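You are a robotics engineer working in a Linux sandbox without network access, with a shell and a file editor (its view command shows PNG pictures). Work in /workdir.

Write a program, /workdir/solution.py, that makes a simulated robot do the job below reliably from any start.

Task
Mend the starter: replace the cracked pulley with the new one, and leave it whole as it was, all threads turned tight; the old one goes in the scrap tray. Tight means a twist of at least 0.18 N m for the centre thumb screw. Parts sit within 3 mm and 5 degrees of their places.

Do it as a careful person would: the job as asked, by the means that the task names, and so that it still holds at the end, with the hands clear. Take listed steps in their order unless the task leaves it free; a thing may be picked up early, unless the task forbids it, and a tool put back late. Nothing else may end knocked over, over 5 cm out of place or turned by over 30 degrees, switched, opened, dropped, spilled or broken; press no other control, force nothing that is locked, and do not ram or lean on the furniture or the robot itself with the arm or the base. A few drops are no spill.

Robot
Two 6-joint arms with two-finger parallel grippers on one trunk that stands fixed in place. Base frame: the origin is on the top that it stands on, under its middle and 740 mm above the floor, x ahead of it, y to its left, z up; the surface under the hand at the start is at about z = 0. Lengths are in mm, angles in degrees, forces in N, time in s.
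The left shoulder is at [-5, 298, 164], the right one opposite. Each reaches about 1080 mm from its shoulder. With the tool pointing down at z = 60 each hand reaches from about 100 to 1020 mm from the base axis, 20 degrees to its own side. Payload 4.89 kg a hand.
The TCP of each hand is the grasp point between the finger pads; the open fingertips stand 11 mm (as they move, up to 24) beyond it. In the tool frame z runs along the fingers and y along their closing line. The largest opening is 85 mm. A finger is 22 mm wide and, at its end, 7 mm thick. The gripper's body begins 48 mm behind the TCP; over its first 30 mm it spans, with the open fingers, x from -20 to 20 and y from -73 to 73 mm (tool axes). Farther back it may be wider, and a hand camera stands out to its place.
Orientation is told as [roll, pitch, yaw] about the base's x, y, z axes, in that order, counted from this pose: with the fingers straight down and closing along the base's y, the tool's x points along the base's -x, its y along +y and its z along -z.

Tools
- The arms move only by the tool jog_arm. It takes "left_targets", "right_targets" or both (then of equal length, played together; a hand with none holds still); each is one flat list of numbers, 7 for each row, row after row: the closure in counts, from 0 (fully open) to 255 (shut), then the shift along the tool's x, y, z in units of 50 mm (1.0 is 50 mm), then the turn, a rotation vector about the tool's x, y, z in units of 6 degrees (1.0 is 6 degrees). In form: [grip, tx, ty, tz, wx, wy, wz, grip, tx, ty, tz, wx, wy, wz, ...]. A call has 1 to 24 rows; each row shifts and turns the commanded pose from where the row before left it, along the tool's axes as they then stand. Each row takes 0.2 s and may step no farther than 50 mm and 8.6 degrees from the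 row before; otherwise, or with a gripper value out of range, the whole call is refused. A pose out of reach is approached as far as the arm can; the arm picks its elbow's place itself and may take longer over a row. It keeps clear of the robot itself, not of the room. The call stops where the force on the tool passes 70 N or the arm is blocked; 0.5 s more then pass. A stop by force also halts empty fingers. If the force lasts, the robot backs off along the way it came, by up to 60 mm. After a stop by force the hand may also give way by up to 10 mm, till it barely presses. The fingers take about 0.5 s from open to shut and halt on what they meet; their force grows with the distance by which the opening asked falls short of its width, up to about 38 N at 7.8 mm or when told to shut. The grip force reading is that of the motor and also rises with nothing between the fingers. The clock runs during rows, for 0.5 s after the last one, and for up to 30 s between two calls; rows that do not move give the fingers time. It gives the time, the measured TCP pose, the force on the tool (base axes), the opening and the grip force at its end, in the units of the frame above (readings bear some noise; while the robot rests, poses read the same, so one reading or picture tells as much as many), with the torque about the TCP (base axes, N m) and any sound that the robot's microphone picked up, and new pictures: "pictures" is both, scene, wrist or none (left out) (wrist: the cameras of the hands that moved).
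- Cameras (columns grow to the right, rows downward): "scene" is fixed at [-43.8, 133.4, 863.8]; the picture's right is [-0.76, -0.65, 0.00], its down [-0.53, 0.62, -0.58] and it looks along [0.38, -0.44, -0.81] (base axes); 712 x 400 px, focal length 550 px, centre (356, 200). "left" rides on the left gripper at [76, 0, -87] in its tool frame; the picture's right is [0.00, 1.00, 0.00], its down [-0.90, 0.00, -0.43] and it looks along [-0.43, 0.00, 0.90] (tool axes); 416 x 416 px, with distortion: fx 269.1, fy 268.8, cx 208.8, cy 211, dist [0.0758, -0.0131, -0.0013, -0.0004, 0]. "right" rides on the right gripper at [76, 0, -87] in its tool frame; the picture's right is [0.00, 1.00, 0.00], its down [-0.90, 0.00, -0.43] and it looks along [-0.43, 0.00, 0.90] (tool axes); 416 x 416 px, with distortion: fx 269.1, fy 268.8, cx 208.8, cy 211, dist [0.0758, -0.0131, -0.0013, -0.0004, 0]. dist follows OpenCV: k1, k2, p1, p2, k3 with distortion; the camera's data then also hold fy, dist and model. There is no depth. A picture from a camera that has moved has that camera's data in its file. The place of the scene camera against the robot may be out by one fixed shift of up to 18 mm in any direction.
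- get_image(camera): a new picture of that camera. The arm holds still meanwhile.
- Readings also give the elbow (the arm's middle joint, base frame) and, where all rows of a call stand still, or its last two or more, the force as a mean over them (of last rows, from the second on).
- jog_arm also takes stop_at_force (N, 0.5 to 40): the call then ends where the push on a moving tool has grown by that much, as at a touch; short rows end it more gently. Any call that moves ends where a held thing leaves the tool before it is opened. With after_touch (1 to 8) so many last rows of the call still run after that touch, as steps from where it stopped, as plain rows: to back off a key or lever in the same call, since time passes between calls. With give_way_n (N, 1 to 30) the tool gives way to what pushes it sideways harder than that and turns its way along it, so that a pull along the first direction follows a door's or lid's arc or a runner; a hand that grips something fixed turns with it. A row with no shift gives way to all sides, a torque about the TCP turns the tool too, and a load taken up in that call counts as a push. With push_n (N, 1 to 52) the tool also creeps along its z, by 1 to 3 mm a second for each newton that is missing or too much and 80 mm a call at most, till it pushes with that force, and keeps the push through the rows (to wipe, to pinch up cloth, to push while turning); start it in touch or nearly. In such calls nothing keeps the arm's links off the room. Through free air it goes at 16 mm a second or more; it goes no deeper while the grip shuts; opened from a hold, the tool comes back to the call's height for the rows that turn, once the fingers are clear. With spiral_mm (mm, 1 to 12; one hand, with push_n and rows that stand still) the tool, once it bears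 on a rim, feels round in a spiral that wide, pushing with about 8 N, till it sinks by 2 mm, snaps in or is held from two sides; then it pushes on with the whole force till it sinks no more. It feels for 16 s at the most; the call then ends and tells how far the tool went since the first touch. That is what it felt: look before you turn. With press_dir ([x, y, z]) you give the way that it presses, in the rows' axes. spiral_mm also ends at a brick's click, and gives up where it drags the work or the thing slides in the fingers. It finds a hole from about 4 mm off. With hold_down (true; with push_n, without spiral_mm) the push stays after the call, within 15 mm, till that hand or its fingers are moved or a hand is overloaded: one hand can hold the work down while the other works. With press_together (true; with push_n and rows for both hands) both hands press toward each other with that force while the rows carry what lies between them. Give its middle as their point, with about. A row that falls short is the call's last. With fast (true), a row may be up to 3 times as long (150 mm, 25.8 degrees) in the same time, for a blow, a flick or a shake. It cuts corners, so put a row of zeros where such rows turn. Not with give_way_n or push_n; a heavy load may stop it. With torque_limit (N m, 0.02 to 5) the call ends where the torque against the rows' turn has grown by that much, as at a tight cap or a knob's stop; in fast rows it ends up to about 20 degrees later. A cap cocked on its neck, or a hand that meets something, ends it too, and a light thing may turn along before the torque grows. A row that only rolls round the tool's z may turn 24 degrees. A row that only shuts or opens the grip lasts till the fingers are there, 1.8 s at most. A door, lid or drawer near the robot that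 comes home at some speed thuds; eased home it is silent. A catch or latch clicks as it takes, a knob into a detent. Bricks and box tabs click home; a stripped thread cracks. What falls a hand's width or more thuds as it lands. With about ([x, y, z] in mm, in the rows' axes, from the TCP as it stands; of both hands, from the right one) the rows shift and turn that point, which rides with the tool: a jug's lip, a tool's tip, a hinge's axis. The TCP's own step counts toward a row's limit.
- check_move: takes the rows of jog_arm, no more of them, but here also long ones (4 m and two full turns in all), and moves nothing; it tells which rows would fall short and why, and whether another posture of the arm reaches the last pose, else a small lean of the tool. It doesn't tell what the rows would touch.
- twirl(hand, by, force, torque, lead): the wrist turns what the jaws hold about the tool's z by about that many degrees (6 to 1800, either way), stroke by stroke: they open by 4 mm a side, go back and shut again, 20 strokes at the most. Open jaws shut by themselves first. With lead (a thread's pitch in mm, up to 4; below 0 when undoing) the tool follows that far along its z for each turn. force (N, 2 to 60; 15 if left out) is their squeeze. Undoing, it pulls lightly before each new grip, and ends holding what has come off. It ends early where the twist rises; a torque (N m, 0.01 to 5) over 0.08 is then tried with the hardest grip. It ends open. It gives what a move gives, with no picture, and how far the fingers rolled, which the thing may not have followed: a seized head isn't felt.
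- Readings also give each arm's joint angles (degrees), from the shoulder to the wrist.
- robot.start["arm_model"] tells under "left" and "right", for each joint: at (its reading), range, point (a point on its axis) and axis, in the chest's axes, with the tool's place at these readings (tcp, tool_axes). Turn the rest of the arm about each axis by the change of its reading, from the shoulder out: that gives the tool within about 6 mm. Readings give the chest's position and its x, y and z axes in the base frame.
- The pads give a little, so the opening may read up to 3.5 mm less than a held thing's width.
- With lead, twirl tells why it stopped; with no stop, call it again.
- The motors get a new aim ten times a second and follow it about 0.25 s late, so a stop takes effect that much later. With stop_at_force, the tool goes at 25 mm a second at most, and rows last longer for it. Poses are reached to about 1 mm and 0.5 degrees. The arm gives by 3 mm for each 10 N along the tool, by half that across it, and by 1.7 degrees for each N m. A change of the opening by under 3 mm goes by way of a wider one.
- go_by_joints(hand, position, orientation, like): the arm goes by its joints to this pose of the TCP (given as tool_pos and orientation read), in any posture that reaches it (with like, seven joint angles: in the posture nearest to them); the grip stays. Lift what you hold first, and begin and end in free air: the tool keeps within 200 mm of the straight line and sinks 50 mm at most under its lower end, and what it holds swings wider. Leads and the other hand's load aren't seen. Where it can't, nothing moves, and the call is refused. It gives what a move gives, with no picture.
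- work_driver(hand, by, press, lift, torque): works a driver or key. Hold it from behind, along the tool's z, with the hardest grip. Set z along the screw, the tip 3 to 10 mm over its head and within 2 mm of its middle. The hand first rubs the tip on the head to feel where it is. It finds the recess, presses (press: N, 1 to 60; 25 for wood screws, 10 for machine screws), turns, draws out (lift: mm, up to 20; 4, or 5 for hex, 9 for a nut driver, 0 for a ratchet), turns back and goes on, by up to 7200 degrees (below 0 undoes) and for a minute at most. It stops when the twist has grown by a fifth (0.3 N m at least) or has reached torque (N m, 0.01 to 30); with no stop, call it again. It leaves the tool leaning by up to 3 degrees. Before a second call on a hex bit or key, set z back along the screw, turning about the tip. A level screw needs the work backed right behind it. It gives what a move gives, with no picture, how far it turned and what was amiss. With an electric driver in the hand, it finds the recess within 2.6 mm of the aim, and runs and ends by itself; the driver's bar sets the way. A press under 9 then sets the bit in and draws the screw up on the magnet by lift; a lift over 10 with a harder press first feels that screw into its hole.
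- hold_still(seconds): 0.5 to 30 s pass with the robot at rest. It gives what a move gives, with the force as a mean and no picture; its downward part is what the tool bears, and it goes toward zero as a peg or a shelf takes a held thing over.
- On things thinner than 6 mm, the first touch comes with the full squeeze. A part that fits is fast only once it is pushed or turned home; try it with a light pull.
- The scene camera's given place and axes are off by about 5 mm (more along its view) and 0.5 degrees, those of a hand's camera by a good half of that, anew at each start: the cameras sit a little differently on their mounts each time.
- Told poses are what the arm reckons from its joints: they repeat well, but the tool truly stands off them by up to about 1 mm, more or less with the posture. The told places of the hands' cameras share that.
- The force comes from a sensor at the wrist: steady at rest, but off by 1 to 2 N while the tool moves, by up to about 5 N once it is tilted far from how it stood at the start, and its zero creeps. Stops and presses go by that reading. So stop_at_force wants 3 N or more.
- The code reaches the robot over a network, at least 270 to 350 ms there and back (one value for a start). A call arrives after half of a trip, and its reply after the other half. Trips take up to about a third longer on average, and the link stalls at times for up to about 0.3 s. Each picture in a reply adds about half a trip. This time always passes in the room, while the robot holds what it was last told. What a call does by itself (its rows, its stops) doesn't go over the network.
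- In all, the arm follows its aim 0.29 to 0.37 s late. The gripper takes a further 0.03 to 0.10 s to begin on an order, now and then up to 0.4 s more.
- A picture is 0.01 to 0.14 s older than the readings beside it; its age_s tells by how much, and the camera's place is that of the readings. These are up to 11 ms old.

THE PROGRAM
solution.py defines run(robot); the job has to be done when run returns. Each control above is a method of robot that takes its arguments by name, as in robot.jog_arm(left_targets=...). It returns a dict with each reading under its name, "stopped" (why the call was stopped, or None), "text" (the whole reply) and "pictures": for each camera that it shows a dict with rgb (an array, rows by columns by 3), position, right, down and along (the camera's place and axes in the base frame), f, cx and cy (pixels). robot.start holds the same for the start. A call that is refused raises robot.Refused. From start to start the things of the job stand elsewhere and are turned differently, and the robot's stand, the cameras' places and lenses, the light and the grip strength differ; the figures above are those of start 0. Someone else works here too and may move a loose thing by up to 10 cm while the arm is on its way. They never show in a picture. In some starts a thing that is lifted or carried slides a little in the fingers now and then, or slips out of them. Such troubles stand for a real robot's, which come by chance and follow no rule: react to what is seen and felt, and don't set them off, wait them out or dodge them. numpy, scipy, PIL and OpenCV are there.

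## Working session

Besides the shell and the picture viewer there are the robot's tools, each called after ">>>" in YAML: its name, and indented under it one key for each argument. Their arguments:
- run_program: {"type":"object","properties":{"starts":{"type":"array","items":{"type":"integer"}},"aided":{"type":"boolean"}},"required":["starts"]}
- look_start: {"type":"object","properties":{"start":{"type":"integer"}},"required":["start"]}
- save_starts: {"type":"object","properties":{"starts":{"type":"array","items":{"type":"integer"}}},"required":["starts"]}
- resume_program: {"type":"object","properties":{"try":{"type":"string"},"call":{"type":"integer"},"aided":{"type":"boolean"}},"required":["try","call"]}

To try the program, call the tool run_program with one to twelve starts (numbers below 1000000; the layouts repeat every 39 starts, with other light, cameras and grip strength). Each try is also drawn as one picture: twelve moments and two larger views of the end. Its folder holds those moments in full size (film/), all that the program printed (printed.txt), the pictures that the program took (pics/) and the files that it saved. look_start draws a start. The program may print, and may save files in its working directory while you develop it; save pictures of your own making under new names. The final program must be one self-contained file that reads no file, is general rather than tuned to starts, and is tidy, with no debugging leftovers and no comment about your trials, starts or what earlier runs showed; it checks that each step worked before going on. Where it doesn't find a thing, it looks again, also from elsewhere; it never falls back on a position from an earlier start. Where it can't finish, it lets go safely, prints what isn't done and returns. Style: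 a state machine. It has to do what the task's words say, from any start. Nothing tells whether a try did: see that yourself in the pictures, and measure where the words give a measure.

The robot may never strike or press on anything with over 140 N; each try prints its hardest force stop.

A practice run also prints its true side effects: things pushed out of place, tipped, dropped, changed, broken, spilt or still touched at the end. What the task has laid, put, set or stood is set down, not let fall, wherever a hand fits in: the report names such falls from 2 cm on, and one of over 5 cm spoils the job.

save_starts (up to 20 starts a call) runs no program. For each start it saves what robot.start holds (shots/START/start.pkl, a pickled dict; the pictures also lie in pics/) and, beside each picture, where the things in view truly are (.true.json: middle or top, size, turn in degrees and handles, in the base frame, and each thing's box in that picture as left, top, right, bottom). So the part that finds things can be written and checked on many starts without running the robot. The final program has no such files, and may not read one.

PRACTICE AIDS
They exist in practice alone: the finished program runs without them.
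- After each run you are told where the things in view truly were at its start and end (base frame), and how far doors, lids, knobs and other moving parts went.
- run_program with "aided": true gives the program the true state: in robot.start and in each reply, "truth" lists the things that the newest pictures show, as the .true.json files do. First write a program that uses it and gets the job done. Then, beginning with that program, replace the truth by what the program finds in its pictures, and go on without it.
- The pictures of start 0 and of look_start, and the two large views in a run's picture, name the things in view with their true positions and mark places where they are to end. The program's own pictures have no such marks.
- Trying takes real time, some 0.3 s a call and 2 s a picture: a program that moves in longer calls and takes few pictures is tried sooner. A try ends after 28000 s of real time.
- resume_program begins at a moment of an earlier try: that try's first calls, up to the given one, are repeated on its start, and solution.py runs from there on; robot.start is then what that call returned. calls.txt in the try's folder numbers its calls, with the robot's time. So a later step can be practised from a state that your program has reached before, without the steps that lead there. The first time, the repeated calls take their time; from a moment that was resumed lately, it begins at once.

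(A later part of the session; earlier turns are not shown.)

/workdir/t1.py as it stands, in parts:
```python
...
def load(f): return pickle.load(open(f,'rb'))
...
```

```bash
cd /workdir && awk '$1>=200 && $1<=285' runs/026_start26/log.txt | grep -v chk | cut -c1-230; echo; awk '$1>=215 && $1<=282' runs/026_start17/log.txt | grep -v chk | cut -c1-230
```

```text
 201.4     jog l 23  [153.4, -12.5, 95.7] [0.0, -0.2, -33.2] F [0.1, -0.8, 0.2] Mz -0.01 w 85.3 0.0 
 201.4   look 17 left [153.  -12.6  95.6  -0.   -0.2 -33.3]
 205.8     jog l 13  [164.1, -102.2, 95.8] [0.1, 0.1, 47.0] F [0.1, 0.6, 1.0] Mz 0.0 w 85.3 0.1 
 205.8   look 18 left [ 163.5 -102.3   95.7    0.1    0.1   47. ]
 205.8   TUMBLE thumb_screw 15 18 212.0 -51.0 21.0 q0.73 [198.8 -54.2  12. ] tilt 90 ERR [-2.2 -1.2 -1. ] {'centre': [201.0, -53.0, 13.0], 'tilt': 90}
 205.8   NOTE ready False tilt 90 
 205.8   end find_fallen cpu 27.7
 205.8 STATE right_fallen
 216.2     jog l 24  [207.7, -48.9, 74.2] [0.0, -14.2, -135.2] F [0.1, 0.3, 1.3] Mz 0.02 w 20.0 0.0 
 217.8     jog l 3  [209.4, -46.2, 73.1] [0.1, -14.9, -143.5] F [-0.6, 0.0, 1.4] Mz 0.03 w 20.0 0.0 
 219.1     jog l 2  [210.5, -45.8, 58.6] [0.1, -14.9, -143.5] F [0.4, -0.2, 1.1] Mz 0.01 w 20.0 0.0 
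 221.1     jog l 8 {'stop_at_force': 7} [210.5, -46.8, 44.1] [0.1, -14.9, -143.5] F [0.0, 0.1, 1.5] Mz 0.04 w 20.9 3.6 stopped in row 6 (left hand): the force on the tool changed by as much as was asked; the commanded pose now lie
 222.3     jog l 2  [209.2, -45.5, 53.2] [0.0, -14.8, -143.5] F [0.1, 0.0, 0.7] Mz 0.02 w 20.3 0.0 stopped in row 2 (left hand): the held thing left the tool; the commanded pose is now the measured one
 222.3 TROUBLE right_fallen the fingers met something on their way down
 222.3   end right_fallen cpu 0.4
 222.3 STATE find_fallen
 225.6     jog l 7  [264.6, -5.7, 86.5] [0.1, 0.2, -143.5] F [0.2, -1.1, 0.1] Mz 0.0 w 84.7 0.0 
 225.6   look 19 left [ 264.1   -6.    86.3    0.1    0.1 -143.5]
 229.9     jog l 13  [177.2, 15.8, 86.1] [0.1, -0.1, -63.5] F [0.1, 0.1, 0.2] Mz 0.0 w 84.7 0.1 
 229.9   look 20 left [176.9  15.6  86.2   0.   -0.1 -63.6]
 234.2     jog l 13  [140.6, -67.3, 86.8] [0.2, 0.1, 16.6] F [-0.2, 0.2, 1.0] Mz -0.01 w 84.7 0.0 
 234.2   look 21 left [140.2 -67.4  86.7   0.1   0.2  16.6]
 237.4     jog l 8  [169.6, -106.1, 86.0] [0.1, 0.0, 56.6] F [-0.8, -0.2, -0.3] Mz 0.0 w 84.7 0.0 
 237.4   look 22 left [ 169.1 -106.1   86.2    0.1    0.1   56.6]
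 237.4   TUMBLE thumb_screw 19 22 208.0 -47.0 12.0 q0.80 [204.3 -63.5  12.4] tilt 90 ERR [-2.7 -1.5 -0.6] {'centre': [207.0, -62.0, 13.0], 'tilt': 90}
 237.4   NOTE ready False tilt 90 
 237.4   end find_fallen cpu 3.0
 237.4 STATE right_fallen
 245.0     jog l 10  [226.0, -49.0, 71.6] [-0.1, 45.3, 34.1] F [-0.5, 1.7, 1.0] Mz 0.19 w 34.8 0.1 
 246.4     jog l 2  [226.3, -49.3, 55.9] [-0.1, 45.3, 34.1] F [-0.7, 1.1, 1.7] Mz 0.16 w 34.8 0.0 
 248.7     jog l 7 {'stop_at_force': 7} [225.9, -48.7, 29.5] [0.1, 45.3, 34.3] F [-0.3, 1.3, 2.7] Mz 0.19 w 34.8 0.1 stopped in row 7 (left hand): the force on the tool changed by as much as was asked; the commanded pose now lies 
 250.0     jog l 2  [225.5, -48.9, 74.8] [-0.1, 45.3, 34.1] F [-0.8, 1.8, 1.8] Mz 0.21 w 34.8 0.0 
 250.0 TROUBLE right_fallen the fingers met something on their way down
 250.0   end right_fallen cpu 0.4
 250.0 STATE find_fallen
 253.7     jog l 10  [156.0, -96.3, 87.2] [0.1, 0.1, 34.1] F [-1.1, -0.8, 0.7] Mz -0.01 w 85.3 0.1 
 253.7   look 23 left [155.5 -96.3  87.1   0.1   0.1  34.1]
 257.9     jog l 13  [164.8, -6.4, 86.8] [0.1, -0.2, -46.0] F [-0.9, -0.3, 1.1] Mz -0.01 w 85.3 0.0 
 257.9   look 24 left [164.5  -6.5  87.    0.1  -0.2 -46. ]
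 263.2     jog l 18  [281.0, -39.7, 87.0] [-0.1, -0.4, -165.8] F [-0.9, -0.7, 0.8] Mz -0.01 w 85.3 0.0 
 263.2   look 25 left [ 280.7  -39.9   86.9   -0.1   -0.4 -165.8]
 266.5     jog l 8  [255.7, 0.2, 87.2] [-0.2, -0.1, -125.9] F [-0.5, -0.1, 0.4] Mz -0.02 w 85.3 0.0 
 266.5   look 26 left [ 255.3   -0.1   87.3   -0.2   -0.2 -125.9]
 266.5   TUMBLE thumb_screw 23 26 214.0 -57.0 12.0 q0.76 [204.4 -62.5  13.1] tilt 90 ERR [-2.6 -0.5  0.1] {'centre': [207.0, -62.0, 13.0], 'tilt': 90}
 266.5   NOTE ready False tilt 90 
 266.5   end find_fallen cpu 2.8
 266.5 STATE right_fallen
 273.2     jog l 6  [200.5, -65.2, 76.0] [0.2, 0.1, -140.1] F [-0.1, 0.0, 0.9] Mz -0.01 w 20.0 0.0 
 274.5     jog l 2  [200.5, -65.3, 61.9] [0.2, 0.1, -140.1] F [0.2, -0.1, 0.4] Mz 0.01 w 20.0 0.0 
 277.0     jog l 8 {'stop_at_force': 7} [200.4, -65.5, 31.9] [0.2, 0.1, -140.1] F [-1.1, -0.4, 0.5] Mz 0.0 w 20.0 0.0 
 279.6     jog l 4  [200.4, -65.6, 32.1] [-0.2, 0.1, -140.1] F [-0.4, -0.2, 0.8] Mz 0.0 w 12.5 36.1 
 279.6   hold thumb screw [ 10.5   0.  -19. ] yaw 37.2
 281.3     jog l 4 {'stop_at_force': 10} [200.6, -65.3, 43.6] [-0.2, 0.1, -140.1] F [0.2, -0.5, 0.7] Mz -0.02 w 12.5 36.1 
 281.3   NOTE picked w 12.5/11.9 lean 0 -> 67 in hand [-7.   0.   5.7]
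 281.3   spot thumb screw [ 185. -100.    0.]

 217.6     jog l 13  [292.1, -255.8, 89.1] [0.1, 0.1, 27.9] F [0.0, 0.1, 0.4] Mz 0.02 w 85.3 0.0 
 217.6   look 18 left [ 292.5 -255.4   89.5    0.1    0.1   27.9]
 217.6   TUMBLE thumb_screw 15 18 353.0 -223.0 13.0 q0.76 [ 366.  -222.8   13.1] tilt 90 ERR [2.  0.2 0.1] {'centre': [364.0, -223.0, 13.0], 'tilt': 90}
 217.6   NOTE ready False tilt 90 
 217.6   end find_fallen cpu 25.9
 217.6 STATE right_fallen
 225.2     jog l 9  [365.5, -223.0, 82.6] [-0.1, -15.3, -2.7] F [0.6, 0.3, 0.2] Mz -0.02 w 20.4 0.0 
 226.6     jog l 2  [365.5, -222.9, 66.8] [0.0, -15.3, -2.6] F [0.9, 0.3, 0.3] Mz -0.02 w 20.4 0.0 
 229.1     jog l 8 {'stop_at_force': 7} [365.4, -223.3, 46.5] [0.0, -15.4, -2.7] F [1.1, 0.9, 1.5] Mz -0.01 w 20.4 0.1 stopped in row 8 (left hand): the force on the tool changed by as much as was asked; the commanded pose now lie
 230.5     jog l 2  [365.5, -223.6, 91.3] [-0.1, -15.4, -2.6] F [1.1, 0.2, -0.2] Mz -0.03 w 20.4 0.1 
 230.5 TROUBLE right_fallen the fingers met something on their way down
 230.5   end right_fallen cpu 0.4
 230.5 STATE find_fallen
 233.5     jog l 6  [284.5, -218.5, 88.4] [0.1, -0.1, -2.7] F [0.2, 0.1, 0.0] Mz 0.02 w 85.3 0.0 
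 233.5   look 19 left [ 284.7 -218.1   88.2    0.1   -0.1   -2.7]
 238.0     jog l 13  [345.6, -152.4, 87.8] [0.0, -0.2, -82.5] F [-0.2, 0.2, -0.1] Mz 0.0 w 85.3 0.1 
 238.0   look 20 left [ 345.6 -152.    87.7   -0.    -0.1  -82.5]
 244.8     jog l 24  [338.9, -290.7, 87.9] [-0.2, 0.0, 77.4] F [0.2, 0.0, 0.5] Mz 0.02 w 85.3 0.1 
 246.1     jog l 1  [338.9, -290.6, 88.0] [-0.3, 0.1, 77.4] F [0.1, -0.2, 0.2] Mz 0.03 w 85.3 0.1 
 246.1   look 21 left [ 339.2 -290.1   87.9   -0.2    0.1   77.4]
 252.8     jog l 24  [339.6, -290.3, 239.9] [-0.1, 0.0, -95.6] F [-0.1, -0.3, 0.2] Mz 0.01 w 85.3 0.0 
 258.4     jog l 23  [418.6, -249.1, 86.9] [-0.1, 0.1, 157.0] F [-0.4, -0.1, 1.7] Mz 0.0 w 85.3 0.1 
 258.4   look 22 left [ 418.7 -248.7   87.    -0.1    0.  -202.9]
 258.4   TUMBLE thumb_screw 19 22 354.0 -222.0 13.0 q0.76 [ 365.9 -224.    12.5] tilt 90 ERR [ 1.9  0.  -0.5] {'centre': [364.0, -224.0, 13.0], 'tilt': 90}
 258.4   NOTE ready False tilt 90 
 258.4   end find_fallen cpu 2.9
 258.4 STATE right_fallen
 269.0     jog l 24  [369.2, -223.9, 278.1] [-0.3, 9.1, -81.7] F [-0.6, 0.2, 0.1] Mz 0.01 w 19.9 0.2 
 273.2     jog l 16  [368.4, -223.6, 75.2] [-0.2, 15.3, -0.2] F [-0.9, -0.3, 0.6] Mz 0.04 w 19.9 0.0 
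 274.6     jog l 2  [368.7, -223.6, 59.8] [-0.2, 15.3, -0.2] F [-0.2, -0.6, 0.6] Mz 0.03 w 19.9 0.0 
 276.6     jog l 7 {'stop_at_force': 7} [369.1, -224.0, 44.3] [0.2, 14.9, -0.1] F [0.1, -0.3, 0.9] Mz 0.03 w 19.9 0.0 stopped in row 5 (left hand): the force on the tool changed by as much as was asked; the commanded pose now lies
 278.0     jog l 2  [368.8, -224.0, 89.6] [0.1, 14.9, -0.1] F [-0.6, -0.1, -0.3] Mz 0.03 w 19.9 0.1 
 278.0 TROUBLE right_fallen the fingers met something on their way down
 278.0   end right_fallen cpu 0.3
 278.0 STATE find_fallen
```

```bash
cd /workdir && ls runs/026_start17 | grep -v pkl; cat > lf.py <<'EOF'
import pickle,glob,sys
for run in sys.argv[1:]:
    last={}
    print(run)
    for f in sorted(glob.glob(f'runs/{run}/v*.pkl')):
        d=pickle.load(open(f,'rb'))
        for t in d['truth'] or []:
            if any(w in t['name'] for w in ('screw','pawl','pulley','plate','housing')) and 'stand' not in t['name']: continue
            k=(t['name'],); v=(t['centre'],t['yaw'],t['tilt'])
            if v not in last.setdefault(k,[]): print('  ',f[-8:],t['name'],v,t['size']); last[k].append(v)
EOF
python3 lf.py 026_start17 026_start26; awk '$1>=282 && $1<=464' runs/026_start17/log.txt | grep -v chk | cut -c1-170
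```

```text
calls.txt
film
film.png
log.txt
pics
printed.txt
solution.py
026_start17
 282.4     jog l 12  [284.1, -223.5, 87.7] [-0.2, 0.0, 0.0] F [0.5, 0.1, 0.3] Mz 0.02 w 85.3 0.0 
 282.4   look 23 left [ 284.2 -223.    87.7   -0.1    0.1   -0. ]
 286.9     jog l 13  [342.8, -155.6, 87.5] [-0.2, -0.2, -79.9] F [-0.1, -0.3, 0.3] Mz 0.01 w 85.3 0.0 
 286.9   look 24 left [ 342.9 -155.2   87.5   -0.2   -0.2  -79.9]
 293.7     jog l 24  [341.1, -292.5, 124.0] [0.2, -0.1, 80.0] F [0.1, -0.1, 0.5] Mz 0.02 w 85.3 0.0 
 295.0     jog l 2  [341.4, -292.7, 86.3] [0.2, -0.1, 80.0] F [0.3, 0.1, 0.2] Mz 0.02 w 85.3 0.0 
 295.0   look 25 left [ 341.3 -292.2   86.2    0.3   -0.1   80. ]
 301.9     jog l 24  [341.3, -293.1, 239.4] [0.1, 0.1, -93.4] F [0.1, 0.1, 0.2] Mz 0.0 w 85.3 0.1 
 307.4     jog l 23  [420.2, -247.5, 85.8] [-0.3, 0.3, 159.7] F [-0.6, 0.0, 1.8] Mz 0.01 w 85.3 0.0 
 307.4   look 26 left [ 420.  -247.1   85.7   -0.3    0.2 -200.3]
 307.4   TUMBLE thumb_screw 23 26 354.0 -224.0 13.0 q0.74 [ 366.2 -224.    12.5] tilt 90 ERR [ 2.2 -0.  -0.5] {'centre': [364.0, -224.0, 13.0], 'tilt': 90}
 307.4   NOTE ready False tilt 90 
 307.4   end find_fallen cpu 3.1
 307.4 STATE right_fallen
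 316.6     jog l 16  [371.6, -224.3, 74.5] [-0.3, -0.1, 177.8] F [0.0, 0.3, 0.7] Mz 0.03 w 19.5 0.1 
 318.0     jog l 2  [371.5, -224.2, 60.5] [-0.3, 0.0, 177.8] F [0.3, -0.2, 0.3] Mz 0.02 w 19.5 0.1 
 320.1     jog l 7 {'stop_at_force': 7} [371.6, -224.2, 44.4] [-0.4, -0.1, 177.8] F [0.3, 0.4, 1.4] Mz 0.0 w 19.9 0.4 stopped in row 6 (left hand): the force on the tool 
 321.5     jog l 2  [371.0, -223.7, 89.1] [-0.3, 0.0, 177.8] F [0.3, 0.3, -0.1] Mz -0.01 w 19.5 0.0 
 321.5 TROUBLE right_fallen the fingers met something on their way down
 321.5   end right_fallen cpu 0.4
 321.5 STATE find_fallen
 326.4     jog l 16  [424.6, -226.5, 88.1] [0.2, 0.3, 177.7] F [-1.2, -0.1, 1.9] Mz -0.01 w 85.3 0.0 
 326.4   look 27 left [ 424.6 -225.9   88.1    0.2    0.3 -182.4]
 333.2     jog l 24  [393.2, -259.5, 306.8] [-0.1, -0.3, -34.6] F [0.0, 0.2, 0.0] Mz 0.01 w 85.3 0.1 
 338.6     jog l 22  [364.1, -292.4, 87.9] [0.0, 0.2, 97.8] F [0.1, 0.0, 0.6] Mz 0.02 w 85.3 0.0 
 338.6   look 28 left [ 364.  -291.8   88.     0.     0.2   97.8]
 345.4     jog l 24  [368.8, -182.3, 260.4] [-0.5, -0.1, -60.3] F [-0.2, 0.0, 0.2] Mz 0.02 w 85.3 0.1 
 348.6     jog l 11  [369.2, -154.5, 87.5] [0.0, -0.2, -102.2] F [0.3, -0.1, 0.5] Mz 0.02 w 85.3 0.1 
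 348.6   look 29 left [ 369.5 -154.2   87.5   -0.    -0.2 -102.2]
 354.0     jog l 17  [290.0, -197.3, 87.8] [-0.2, -0.1, -21.9] F [-0.1, 0.1, 0.3] Mz 0.01 w 85.3 0.0 
 354.0   look 30 left [ 290.  -196.7   87.8   -0.1   -0.1  -22. ]
 354.0   TUMBLE thumb_screw 27 30 355.0 -224.0 13.0 q0.86 [ 365.5 -224.3   13. ] tilt 90 ERR [ 1.5 -0.3 -0. ] {'centre': [364.0, -224.0, 13.0], 'tilt': 90}
 354.0   NOTE ready False tilt 90 
 354.0   end find_fallen cpu 3.0
 354.0 STATE right_fallen
 361.4     jog l 7  [365.1, -224.3, 79.0] [0.0, -14.8, -2.6] F [0.6, 0.5, 0.3] Mz -0.04 w 19.5 0.1 
 362.9     jog l 2  [364.6, -223.7, 64.0] [0.0, -14.8, -2.6] F [0.7, 0.2, 0.8] Mz -0.01 w 19.5 0.0 
 365.0     jog l 7 {'stop_at_force': 7} [364.7, -224.3, 46.5] [0.1, -14.8, -2.6] F [1.0, 1.3, 1.9] Mz -0.04 w 19.5 0.1 stopped in row 6 (left hand): the force on the tool
 366.4     jog l 2  [364.7, -224.2, 91.3] [0.0, -14.8, -2.6] F [0.9, 0.7, 0.0] Mz -0.05 w 19.5 0.0 
 366.4 TROUBLE right_fallen the fingers met something on their way down
 366.4   end right_fallen cpu 0.4
 366.4 STATE find_fallen
 369.4     jog l 6  [284.6, -219.9, 87.8] [-0.1, 0.1, -2.6] F [0.1, 0.1, 0.1] Mz 0.02 w 85.3 0.1 
 369.4   look 31 left [ 285.  -219.3   88.1   -0.1    0.2   -2.6]
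 374.1     jog l 13  [345.4, -153.8, 87.4] [0.1, -0.1, -82.9] F [-0.2, 0.1, -0.2] Mz 0.01 w 85.3 0.1 
 374.1   look 32 left [ 345.6 -153.5   87.4    0.1   -0.   -82.8]
 380.9     jog l 24  [338.9, -292.1, 87.0] [0.0, -0.1, 77.5] F [0.2, 0.3, 0.0] Mz 0.02 w 85.3 0.1 
 382.1     jog l 1  [338.8, -292.0, 87.3] [-0.1, 0.0, 77.5] F [0.3, 0.2, 0.0] Mz 0.01 w 85.3 0.1 
 382.1   look 33 left [ 339.3 -291.8   87.6   -0.    -0.1   77.5]
 388.9     jog l 24  [338.5, -291.7, 240.2] [0.1, -0.4, -95.5] F [0.1, 0.2, 0.0] Mz 0.0 w 85.3 0.1 
 394.4     jog l 23  [418.9, -250.2, 86.7] [0.3, 0.3, 157.3] F [0.2, 0.1, 0.3] Mz 0.02 w 85.3 0.1 
 394.4   look 34 left [ 419.1 -249.6   86.7    0.3    0.3 -202.6]
 394.4   TUMBLE thumb_screw 31 34 354.0 -224.0 13.0 q0.74 [ 365.7 -223.9   12.7] tilt 90 ERR [ 1.7  0.1 -0.3] {'centre': [364.0, -224.0, 13.0], 'tilt': 90}
 394.4   NOTE ready False tilt 90 
 394.4   end find_fallen cpu 2.8
 394.4 STATE right_fallen
 403.9     jog l 18  [353.0, -223.7, 77.1] [0.3, 45.1, 179.4] F [2.6, 0.6, 0.1] Mz -0.13 w 19.9 0.1 
 405.4     jog l 2  [353.2, -223.7, 61.7] [0.3, 45.1, 179.4] F [2.3, 0.8, 0.1] Mz -0.14 w 19.9 0.0 
 407.5     jog l 7 {'stop_at_force': 7} [353.4, -224.6, 45.0] [0.1, 45.1, 179.3] F [2.5, 1.6, 1.1] Mz -0.17 w 19.9 0.5 stopped in row 6 (left hand): the force on the tool
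 408.9     jog l 2  [353.0, -224.1, 89.8] [0.3, 45.0, 179.5] F [2.7, 0.5, -0.4] Mz -0.13 w 19.9 0.1 
 408.9 TROUBLE right_fallen the fingers met something on their way down
 408.9   end right_fallen cpu 0.3
 408.9 STATE find_fallen
 414.5     jog l 19  [424.0, -224.5, 87.9] [-0.1, 0.3, 179.4] F [0.1, 0.1, 0.3] Mz 0.02 w 84.8 0.0 
 414.5   look 35 left [ 424.1 -224.1   87.8   -0.1    0.2 -180.6]
 421.3     jog l 24  [393.7, -261.1, 306.4] [0.1, 0.2, -33.1] F [0.2, 0.2, 0.5] Mz 0.01 w 84.8 0.0 
 426.8     jog l 23  [365.6, -292.5, 87.2] [0.2, -0.3, 99.6] F [0.1, -0.3, 0.3] Mz 0.02 w 84.8 0.1 
 426.8   look 36 left [ 365.7 -292.    87.4    0.3   -0.3   99.6]
 433.6     jog l 24  [367.4, -184.0, 260.5] [-0.1, 0.1, -59.1] F [-0.5, -0.4, 0.2] Mz 0.0 w 84.8 0.0 
 436.8     jog l 11  [366.8, -154.5, 87.6] [0.3, -0.1, -100.8] F [0.2, 0.4, 0.4] Mz 0.02 w 84.8 0.0 
 436.8   look 37 left [ 367.  -154.4   87.5    0.3   -0.1 -100.8]
 442.2     jog l 17  [289.0, -199.0, 87.2] [0.2, 0.1, -20.5] F [0.0, 0.3, 0.3] Mz 0.02 w 84.8 0.1 
 442.2   look 38 left [ 289.4 -198.6   87.3    0.2    0.1  -20.5]
 442.2   TUMBLE thumb_screw 35 38 354.0 -224.0 13.0 q0.76 [ 365.4 -223.9   12.8] tilt 90 ERR [ 1.4  0.1 -0.2] {'centre': [364.0, -224.0, 13.0], 'tilt': 90}
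 442.2   NOTE ready False tilt 90 
 442.2   end find_fallen cpu 2.9
 442.2 STATE right_fallen
 452.9     jog l 24  [326.5, -213.4, 202.6] [-0.1, 9.1, 178.6] F [0.4, 0.5, 0.0] Mz -0.03 w 19.9 0.0 
 455.3     jog l 7  [351.1, -223.8, 76.2] [0.1, 15.1, 178.7] F [1.0, 0.8, 0.1] Mz -0.04 w 19.9 0.0 
 456.7     jog l 2  [350.7, -223.4, 61.9] [0.1, 15.1, 178.7] F [0.7, 0.7, 0.1] Mz -0.04 w 19.9 0.1 
 458.7     jog l 7 {'stop_at_force': 7} [350.9, -223.9, 46.4] [0.0, 15.1, 178.6] F [0.8, 0.9, 1.2] Mz -0.03 w 19.9 0.1 stopped in row 6 (left hand): the force on the tool
 460.1     jog l 2  [350.5, -223.6, 91.3] [0.1, 15.1, 178.7] F [1.0, 0.3, -0.4] Mz -0.04 w 19.9 0.1 
 460.1 TROUBLE right_fallen the fingers met something on their way down
 460.1   end right_fallen cpu 0.4
 460.1 STATE give_up
 462.1     jog l 4  [350.5, -223.6, 150.0] [0.1, 15.1, 178.7] F [0.8, 0.3, -0.1] Mz -0.04 w 30.0 0.0 
 463.5     jog r 2  [-389.8, -679.6, 329.6] [0.1, -0.1, -73.1] F [-0.4, 0.6, 0.2] Mz 0.0 w 85.3 0.0 
 463.5   end give_up cpu 0.0Traceback (most recent call last):
  File "/workdir/lf.py", line 9, in <module>
    k=(t['name'],); v=(t['centre'],t['yaw'],t['tilt'])
                       ~^^^^^^^^^^
KeyError: 'centre'
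```

```bash
cd /workdir && sed -i "s/v=(t\['centre'\],t\['yaw'\],t\['tilt'\])/v=(t.get('centre'),t.get('yaw'),t.get('tilt'))/; s/t\['size'\]/t.get('size')/" lf.py && python3 lf.py 026_start17 026_start26
```

```text
026_start17
   v001.pkl scrap (None, -90.0, None) [144.0, 144.0]
   v001.pkl grease stopper ([255.0, 135.0, 17.0], -90.0, 0) [19.0, 19.0, 17.0]
   v001.pkl case thumb nut ([255.0, 25.0, 8.0], -90.0, 0) [22.0, 22.0, 16.0]
   v001.pkl case thumb nut ([317.0, 25.0, 8.0], -90.0, 0) [22.0, 22.0, 16.0]
   v001.pkl case thumb nut ([379.0, 25.0, 8.0], -90.0, 0) [22.0, 22.0, 16.0]
   v001.pkl gear case cover ([362.0, 177.0, 22.0], -90.0, 0) [205.0, 110.0, 45.0]
   v001.pkl dowel pin ([255.0, 190.0, 16.0], -90.0, 0) [8.0, 8.0, 24.0]
   v001.pkl pin block ([255.0, 190.0, 7.0], -90.0, 0) [160.0, 40.0, 14.0]
   v001.pkl screw stand ([345.0, -180.0, 10.0], -90.0, 0) [60.0, 44.0, 20.0]
   v002.pkl leaflet ([483.0, -404.0, 133.0], -89.0, 0) [420.0, 193.0, 265.0]
   v003.pkl scrap tray ([260.0, -590.0, 14.0], -90.0, 0) [150.0, 150.0, 28.0]
   v015.pkl leaflet ([491.0, -403.0, 133.0], -91.0, 0) [420.0, 193.0, 265.0]
   v016.pkl leaflet ([495.0, -404.0, 133.0], -92.0, 0) [420.0, 193.0, 265.0]
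   v022.pkl leaflet ([499.0, -404.0, 133.0], -92.0, 0) [420.0, 193.0, 265.0]
   v023.pkl leaflet ([500.0, -404.0, 133.0], -92.0, 0) [420.0, 193.0, 265.0]
   v026.pkl leaflet ([501.0, -404.0, 133.0], -92.0, 0) [420.0, 193.0, 265.0]
   v027.pkl leaflet ([503.0, -403.0, 133.0], -93.0, 0) [420.0, 193.0, 265.0]
026_start26
   v001.pkl scrap (None, -90.0, None) [144.0, 144.0]
   v001.pkl case thumb nut ([305.0, 175.0, 8.0], -90.0, 0) [22.0, 22.0, 16.0]
   v001.pkl case thumb nut ([367.0, 175.0, 8.0], -90.0, 0) [22.0, 22.0, 16.0]
   v001.pkl screw stand ([395.0, -30.0, 10.0], -90.0, 0) [60.0, 44.0, 20.0]
   v001.pkl case thumb nut ([429.0, 175.0, 8.0], -90.0, 0) [22.0, 22.0, 16.0]
   v002.pkl leaflet ([627.0, -181.0, 133.0], -92.0, 0) [420.0, 193.0, 265.0]
   v003.pkl scrap tray ([310.0, -440.0, 14.0], -90.0, 0) [150.0, 150.0, 28.0]
   v038.pkl grease stopper ([305.0, 285.0, 17.0], -90.0, 0) [19.0, 19.0, 17.0]
   v041.pkl gear case cover ([412.0, 327.0, 22.0], -90.0, 0) [205.0, 110.0, 45.0]
```

```bash
cd /workdir && grep -E "TUMBLE|look" runs/026_start21/log.txt | head -70 | cut -c1-200; ls runs/026_start21 | head -80 | tr '\n' ' '
```

```text
  14.7   look 1 left [279.9  60.2 330.4  -0.1   0.  -89.9]
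  18.0   look 2 left [ 279.6 -120.   330.    -0.1    0.   -89.9]
  21.3   look 3 left [ 279.7 -299.8  330.3   -0.1    0.   -89.9]
  24.8   look 4 left [ 470.2 -259.9  330.5   -0.1    0.   -89.9]
  35.5   look 5 left [ 313.6 -318.2  104.8   -0.2    0.2 -191.2]
  39.7   look 6 left [ 284.1 -363.1  135.7   -0.1    0.1 -126.1]
  43.9   look 7 left [ 313.4 -318.7  104.6   -0.2   -0.1  -61.3]
  48.3   look 8 left [ 367.4 -318.   135.4   -0.2   -0.     3.6]
  52.5   look 9 left [ 315.  -324.3  104.7    0.    -0.1   68.6]
  56.8   look 10 left [ 314.9 -321.4  120.5   -0.    -0.1   60.2]
 163.9   look 11 left [ 366.4 -260.9  200.2    0.1   -0.1 -170.9]
 168.4   look 12 left [ 337.5 -236.5  200.     0.2   -0.2  -91.1]
 172.9   look 13 left [ 307.8 -261.2  199.7    0.    -0.1  -10.8]
 176.5   look 14 left [ 311.1 -280.9  199.8   -0.     0.1   29.1]
 176.5   TUMBLE thumb_screw 11 14 315.0 -324.0 65.0 q0.49 [ 308.5 -319.3   60.5] tilt 30 ERR [-5.5  0.7  4.5] {'centre': [314.0, -320.0, 56.0], 'tilt': 0}
 176.5   TUMBLE thumb_screw 11 14 271.0 -344.0 5.0 q0.25 [ 269.2 -345.4    9.5] tilt 67 ERR [-44.8 -25.4 -46.5] {'centre': [314.0, -320.0, 56.0], 'tilt': 0}
 176.5   TUMBLE thumb_screw 13 14 203.0 -120.0 23.0 q0.35 [205.5 -96.6  15. ] tilt 101 ERR [-108.5  223.4  -41. ] {'centre': [314.0, -320.0, 56.0], 'tilt': 0}
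 176.5   TUMBLE thumb_screw 11 14 375.0 -412.0 5.0 q0.18 [ 389.7 -413.4   33.8] tilt 123 ERR [ 75.7 -93.4 -22.2] {'centre': [314.0, -320.0, 56.0], 'tilt': 0}
 176.5   TUMBLE thumb_screw 11 14 223.0 -164.0 23.0 q0.13 [ 217.7 -163.8   15.2] tilt 90 ERR [-96.3 156.2 -40.8] {'centre': [314.0, -320.0, 56.0], 'tilt': 0}
 176.5   TUMBLE thumb_screw 11 14 231.0 -260.0 5.0 q0.06 [ 234.7 -257.8   20.6] tilt 45 ERR [-79.3  62.2 -35.4] {'centre': [314.0, -320.0, 56.0], 'tilt': 0}
 176.5   TUMBLE thumb_screw 11 14 347.0 -332.0 5.0 q0.22 [ 319.5 -314.4   51.3] tilt 104 ERR [ 5.5  5.6 -4.7] {'centre': [314.0, -320.0, 56.0], 'tilt': 0}
 176.5   TUMBLE thumb_screw 11 14 243.0 -136.0 5.0 q0.14 [ 264.9 -127.2   20.1] tilt 67 ERR [-49.1 192.8 -35.9] {'centre': [314.0, -320.0, 56.0], 'tilt': 0}
 176.5   TUMBLE thumb_screw 11 14 303.0 -372.0 5.0 q0.17 [ 310.9 -364.3   20. ] tilt 66 ERR [ -3.1 -44.3 -36. ] {'centre': [314.0, -320.0, 56.0], 'tilt': 0}
 176.5   TUMBLE thumb_screw 11 14 267.0 -296.0 47.0 q0.20 [ 264.6 -334.    12.3] tilt 52 ERR [-49.4 -14.  -43.7] {'centre': [314.0, -320.0, 56.0], 'tilt': 0}
 207.3   look 15 left [ 253.3 -352.7  145.7   -0.     0.1   29. ]
 211.9   look 16 left [ 270.  -265.1  145.7   -0.3   -0.2  -50.8]
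 218.7   look 17 left [ 383.2 -307.7  145.8    0.1    0.2 -170.8]
 222.9   look 18 left [ 360.1 -266.7  145.9   -0.     0.1 -131.1]
 222.9   TUMBLE thumb_screw 15 18 314.0 -319.0 71.0 q0.21 [ 335.9 -304.8   72.2] tilt 128 ERR [21.9 15.2 16.2] {'centre': [314.0, -320.0, 56.0], 'tilt': 0}
 229.4   look 19 left [ 242.   -49.1   88.3   -0.1    0.1 -131.1]
 234.1   look 20 left [ 256.  -138.    87.6    0.2   -0.2 -211.2]
 240.6   look 21 left [151.9 -47.7  88.    0.1  -0.  -51. ]
 245.3   look 22 left [ 134.3 -136.3   87.5   -0.     0.2   28.9]
 245.3   TUMBLE thumb_screw 19 22 196.0 -102.0 13.0 q0.26 [ 210.5 -105.3   23.6] tilt 132 ERR [-103.5  214.7  -32.4] {'centre': [314.0, -320.0, 56.0], 'tilt': 0}
 253.7   look 23 left [279.9  59.6 329.9   0.3  -0.1 -90.1]
 257.1   look 24 left [ 280.  -120.2  329.7   -0.1   -0.1  -90.1]
 260.6   look 25 left [ 279.8 -300.3  329.8   -0.1   -0.1  -90. ]
 264.1   look 26 left [ 470.  -260.4  330.    -0.1   -0.1  -90. ]
 268.3   look 27 left [ 200.  -150.3  329.5    0.2    0.2 -149.7]
 274.4   look 28 left [449.6 -50.8 330.1   0.1   0.1  -0.2]
 281.1   look 29 left [ 250.2   99.5  329.9    0.2   -0.1 -169.6]
 281.1   TUMBLE thumb_screw 26 29 315.0 -324.0 65.0 q0.42 [ 306.6 -322.    58.3] tilt 51 ERR [-7.4 -2.   2.3] {'centre': [314.0, -320.0, 56.0], 'tilt': 0}
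 281.1   TUMBLE thumb_screw 26 29 199.0 -112.0 23.0 q0.28 [ 206.7 -103.8   16.1] tilt 67 ERR [-107.3  216.2  -39.9] {'centre': [314.0, -320.0, 56.0], 'tilt': 0}
 281.1   TUMBLE thumb_screw 26 29 323.0 -356.0 17.0 q0.29 [ 313.2 -320.4   66.2] tilt 148 ERR [-0.8 -0.4 10.2] {'centre': [314.0, -320.0, 56.0], 'tilt': 0}
 281.1   TUMBLE thumb_screw 29 29 779.0 -328.0 5.0 q0.52 [ 777.2 -320.6   29.8] tilt 90 ERR [463.2  -0.6 -26.2] {'centre': [314.0, -320.0, 56.0], 'tilt': 0}
 281.1   TUMBLE thumb_screw 29 29 651.0 -220.0 65.0 q0.61 [ 655.2 -221.6   60.9] tilt 45 ERR [341.2  98.4   4.9] {'centre': [314.0, -320.0, 56.0], 'tilt': 0}
 281.1   TUMBLE thumb_screw 28 29 -53.0 -428.0 11.0 q0.16 [ -63.6 -421.9   18.9] tilt 90 ERR [-377.6 -101.9  -37.1] {'centre': [314.0, -320.0, 56.0], 'tilt': 0}
 281.1   TUMBLE thumb_screw 28 29 -13.0 -404.0 59.0 q0.17 [ -42.4 -409.5   44. ] tilt 90 ERR [-356.4  -89.5  -12. ] {'centre': [314.0, -320.0, 56.0], 'tilt': 0}
 281.1   TUMBLE thumb_screw 28 29 15.0 -380.0 11.0 q0.14 [   8.4 -385.1   12.4] tilt 90 ERR [-305.6  -65.1  -43.6] {'centre': [314.0, -320.0, 56.0], 'tilt': 0}
 281.1   TUMBLE thumb_screw 28 29 303.0 84.0 53.0 q0.25 [296.8  79.2  37.3] tilt 27 ERR [-17.2 399.2 -18.7] {'centre': [314.0, -320.0, 56.0], 'tilt': 0}
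 281.1   TUMBLE thumb_screw 28 29 303.0 144.0 41.0 q0.20 [299.1 153.2  19.8] tilt 23 ERR [-14.9 473.2 -36.2] {'centre': [314.0, -320.0, 56.0], 'tilt': 0}
 303.4   look 30 left [ 660.3 -150.2  175.5    1.7   -2.1  -90.3]
 309.6   look 31 left [ 591.6 -205.3  144.9    0.    -0.1   -9.5]
 309.6   TUMBLE thumb_screw 30 31 661.0 -216.0 69.0 q0.13 [ 669.6 -215.8   65.1] tilt 80 ERR [355.6 104.2   9.1] {'centre': [314.0, -320.0, 56.0], 'tilt': 0}
 316.3   look 32 left [ 246.3 -308.7  140.4   -0.1   -0.1   -9.6]
 320.9   look 33 left [ 315.  -250.5  139.7    0.1   -0.1  -89.6]
 329.8   look 34 left [ 291.9 -386.9  140.1   -0.2   -0.    70.7]
 341.0   look 35 left [ 376.1 -356.   140.4    0.2   -0.1 -209.5]
 341.0   TUMBLE thumb_screw 32 35 315.0 -320.0 66.0 q0.25 [ 310.9 -322.4   58.2] tilt 90 ERR [-3.1 -2.4  2.2] {'centre': [314.0, -320.0, 56.0], 'tilt': 0}
 347.4   look 36 left [ 362.7 -281.3  199.6   -0.2    0.2 -209.6]
 357.7   look 37 left [ 327.4 -295.7  199.8   -0.1   -0.1   70.4]
 366.1   look 38 left [ 356.4 -242.9  199.9    0.2   -0.3 -129.5]
 370.6   look 39 left [ 317.7 -243.7  200.2   -0.1   -0.3  -49.6]
 370.6   TUMBLE thumb_screw 36 39 315.0 -320.0 65.0 q0.46 [ 306.9 -324.1   64.1] tilt 42 ERR [-7.1 -4.1  8.1] {'centre': [314.0, -320.0, 56.0], 'tilt': 0}
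 370.6   TUMBLE thumb_screw 37 39 235.0 -144.0 5.0 q0.21 [ 229.2 -148.6   25.5] tilt 90 ERR [-84.8 171.4 -30.5] {'centre': [314.0, -320.0, 56.0], 'tilt': 0}
 370.6   TUMBLE thumb_screw 36 39 283.0 -360.0 5.0 q0.22 [ 291.4 -365.6   17.8] tilt 157 ERR [-22.6 -45.6 -38.2] {'centre': [314.0, -320.0, 56.0], 'tilt': 0}
 370.6   TUMBLE thumb_screw 38 39 195.0 -108.0 11.0 q0.34 [ 203.6 -121.    11.1] tilt 49 ERR [-110.4  199.   -44.9] {'centre': [314.0, -320.0, 56.0], 'tilt': 0}
 370.6   TUMBLE thumb_screw 36 39 231.0 -260.0 5.0 q0.07 [ 231.6 -262.4   11.1] tilt 49 ERR [-82.4  57.6 -44.9] {'centre': [314.0, -320.0, 56.0], 'tilt': 0}
 370.6   TUMBLE thumb_screw 36 39 327.0 -368.0 5.0 q0.21 [ 315.  -342.7   33.5] tilt 128 ERR [  1.  -22.7 -22.5] {'centre': [314.0, -320.0, 56.0], 'tilt': 0}
 370.6   TUMBLE thumb_screw 38 39 247.0 -112.0 5.0 q0.18 [ 268.8 -128.    24.1] tilt 66 ERR [-45.2 192.  -31.9] {'centre': [314.0, -320.0, 56.0], 'tilt': 0}
calls.txt film film.png log.txt pics printed.txt room.pkl solution.py v001.pkl v002.pkl v003.pkl v004.pkl v005.pkl v006.pkl v007.pkl v008.pkl v009.pkl v010.pkl v011.pkl v012.pkl v013.pkl v014.pkl v015.pkl v016.pkl v017.pkl v018.pkl v019.pkl v020.pkl v021.pkl v022.pkl v023.pkl v024.pkl v025.pkl v026.pkl v027.pkl v028.pkl v029.pkl v030.pkl v031.pkl v032.pkl v033.pkl v034.pkl v035.pkl v036.pkl v037.pkl v038.pkl v039.pkl v040.pkl v041.pkl v042.pkl v043.pkl v044.pkl v045.pkl v046.pkl v047.pkl v048.pkl v049.pkl v050.pkl v051.pkl v052.pkl v053.pkl v054.pkl v055.pkl v056.pkl v057.pkl v058.pkl v059.pkl v060.pkl v061.pkl v062.pkl v063.pkl v064.pkl v065.pkl v066.pkl v067.pkl v068.pkl v069.pkl v070.pkl v071.pkl v072.pkl 
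```

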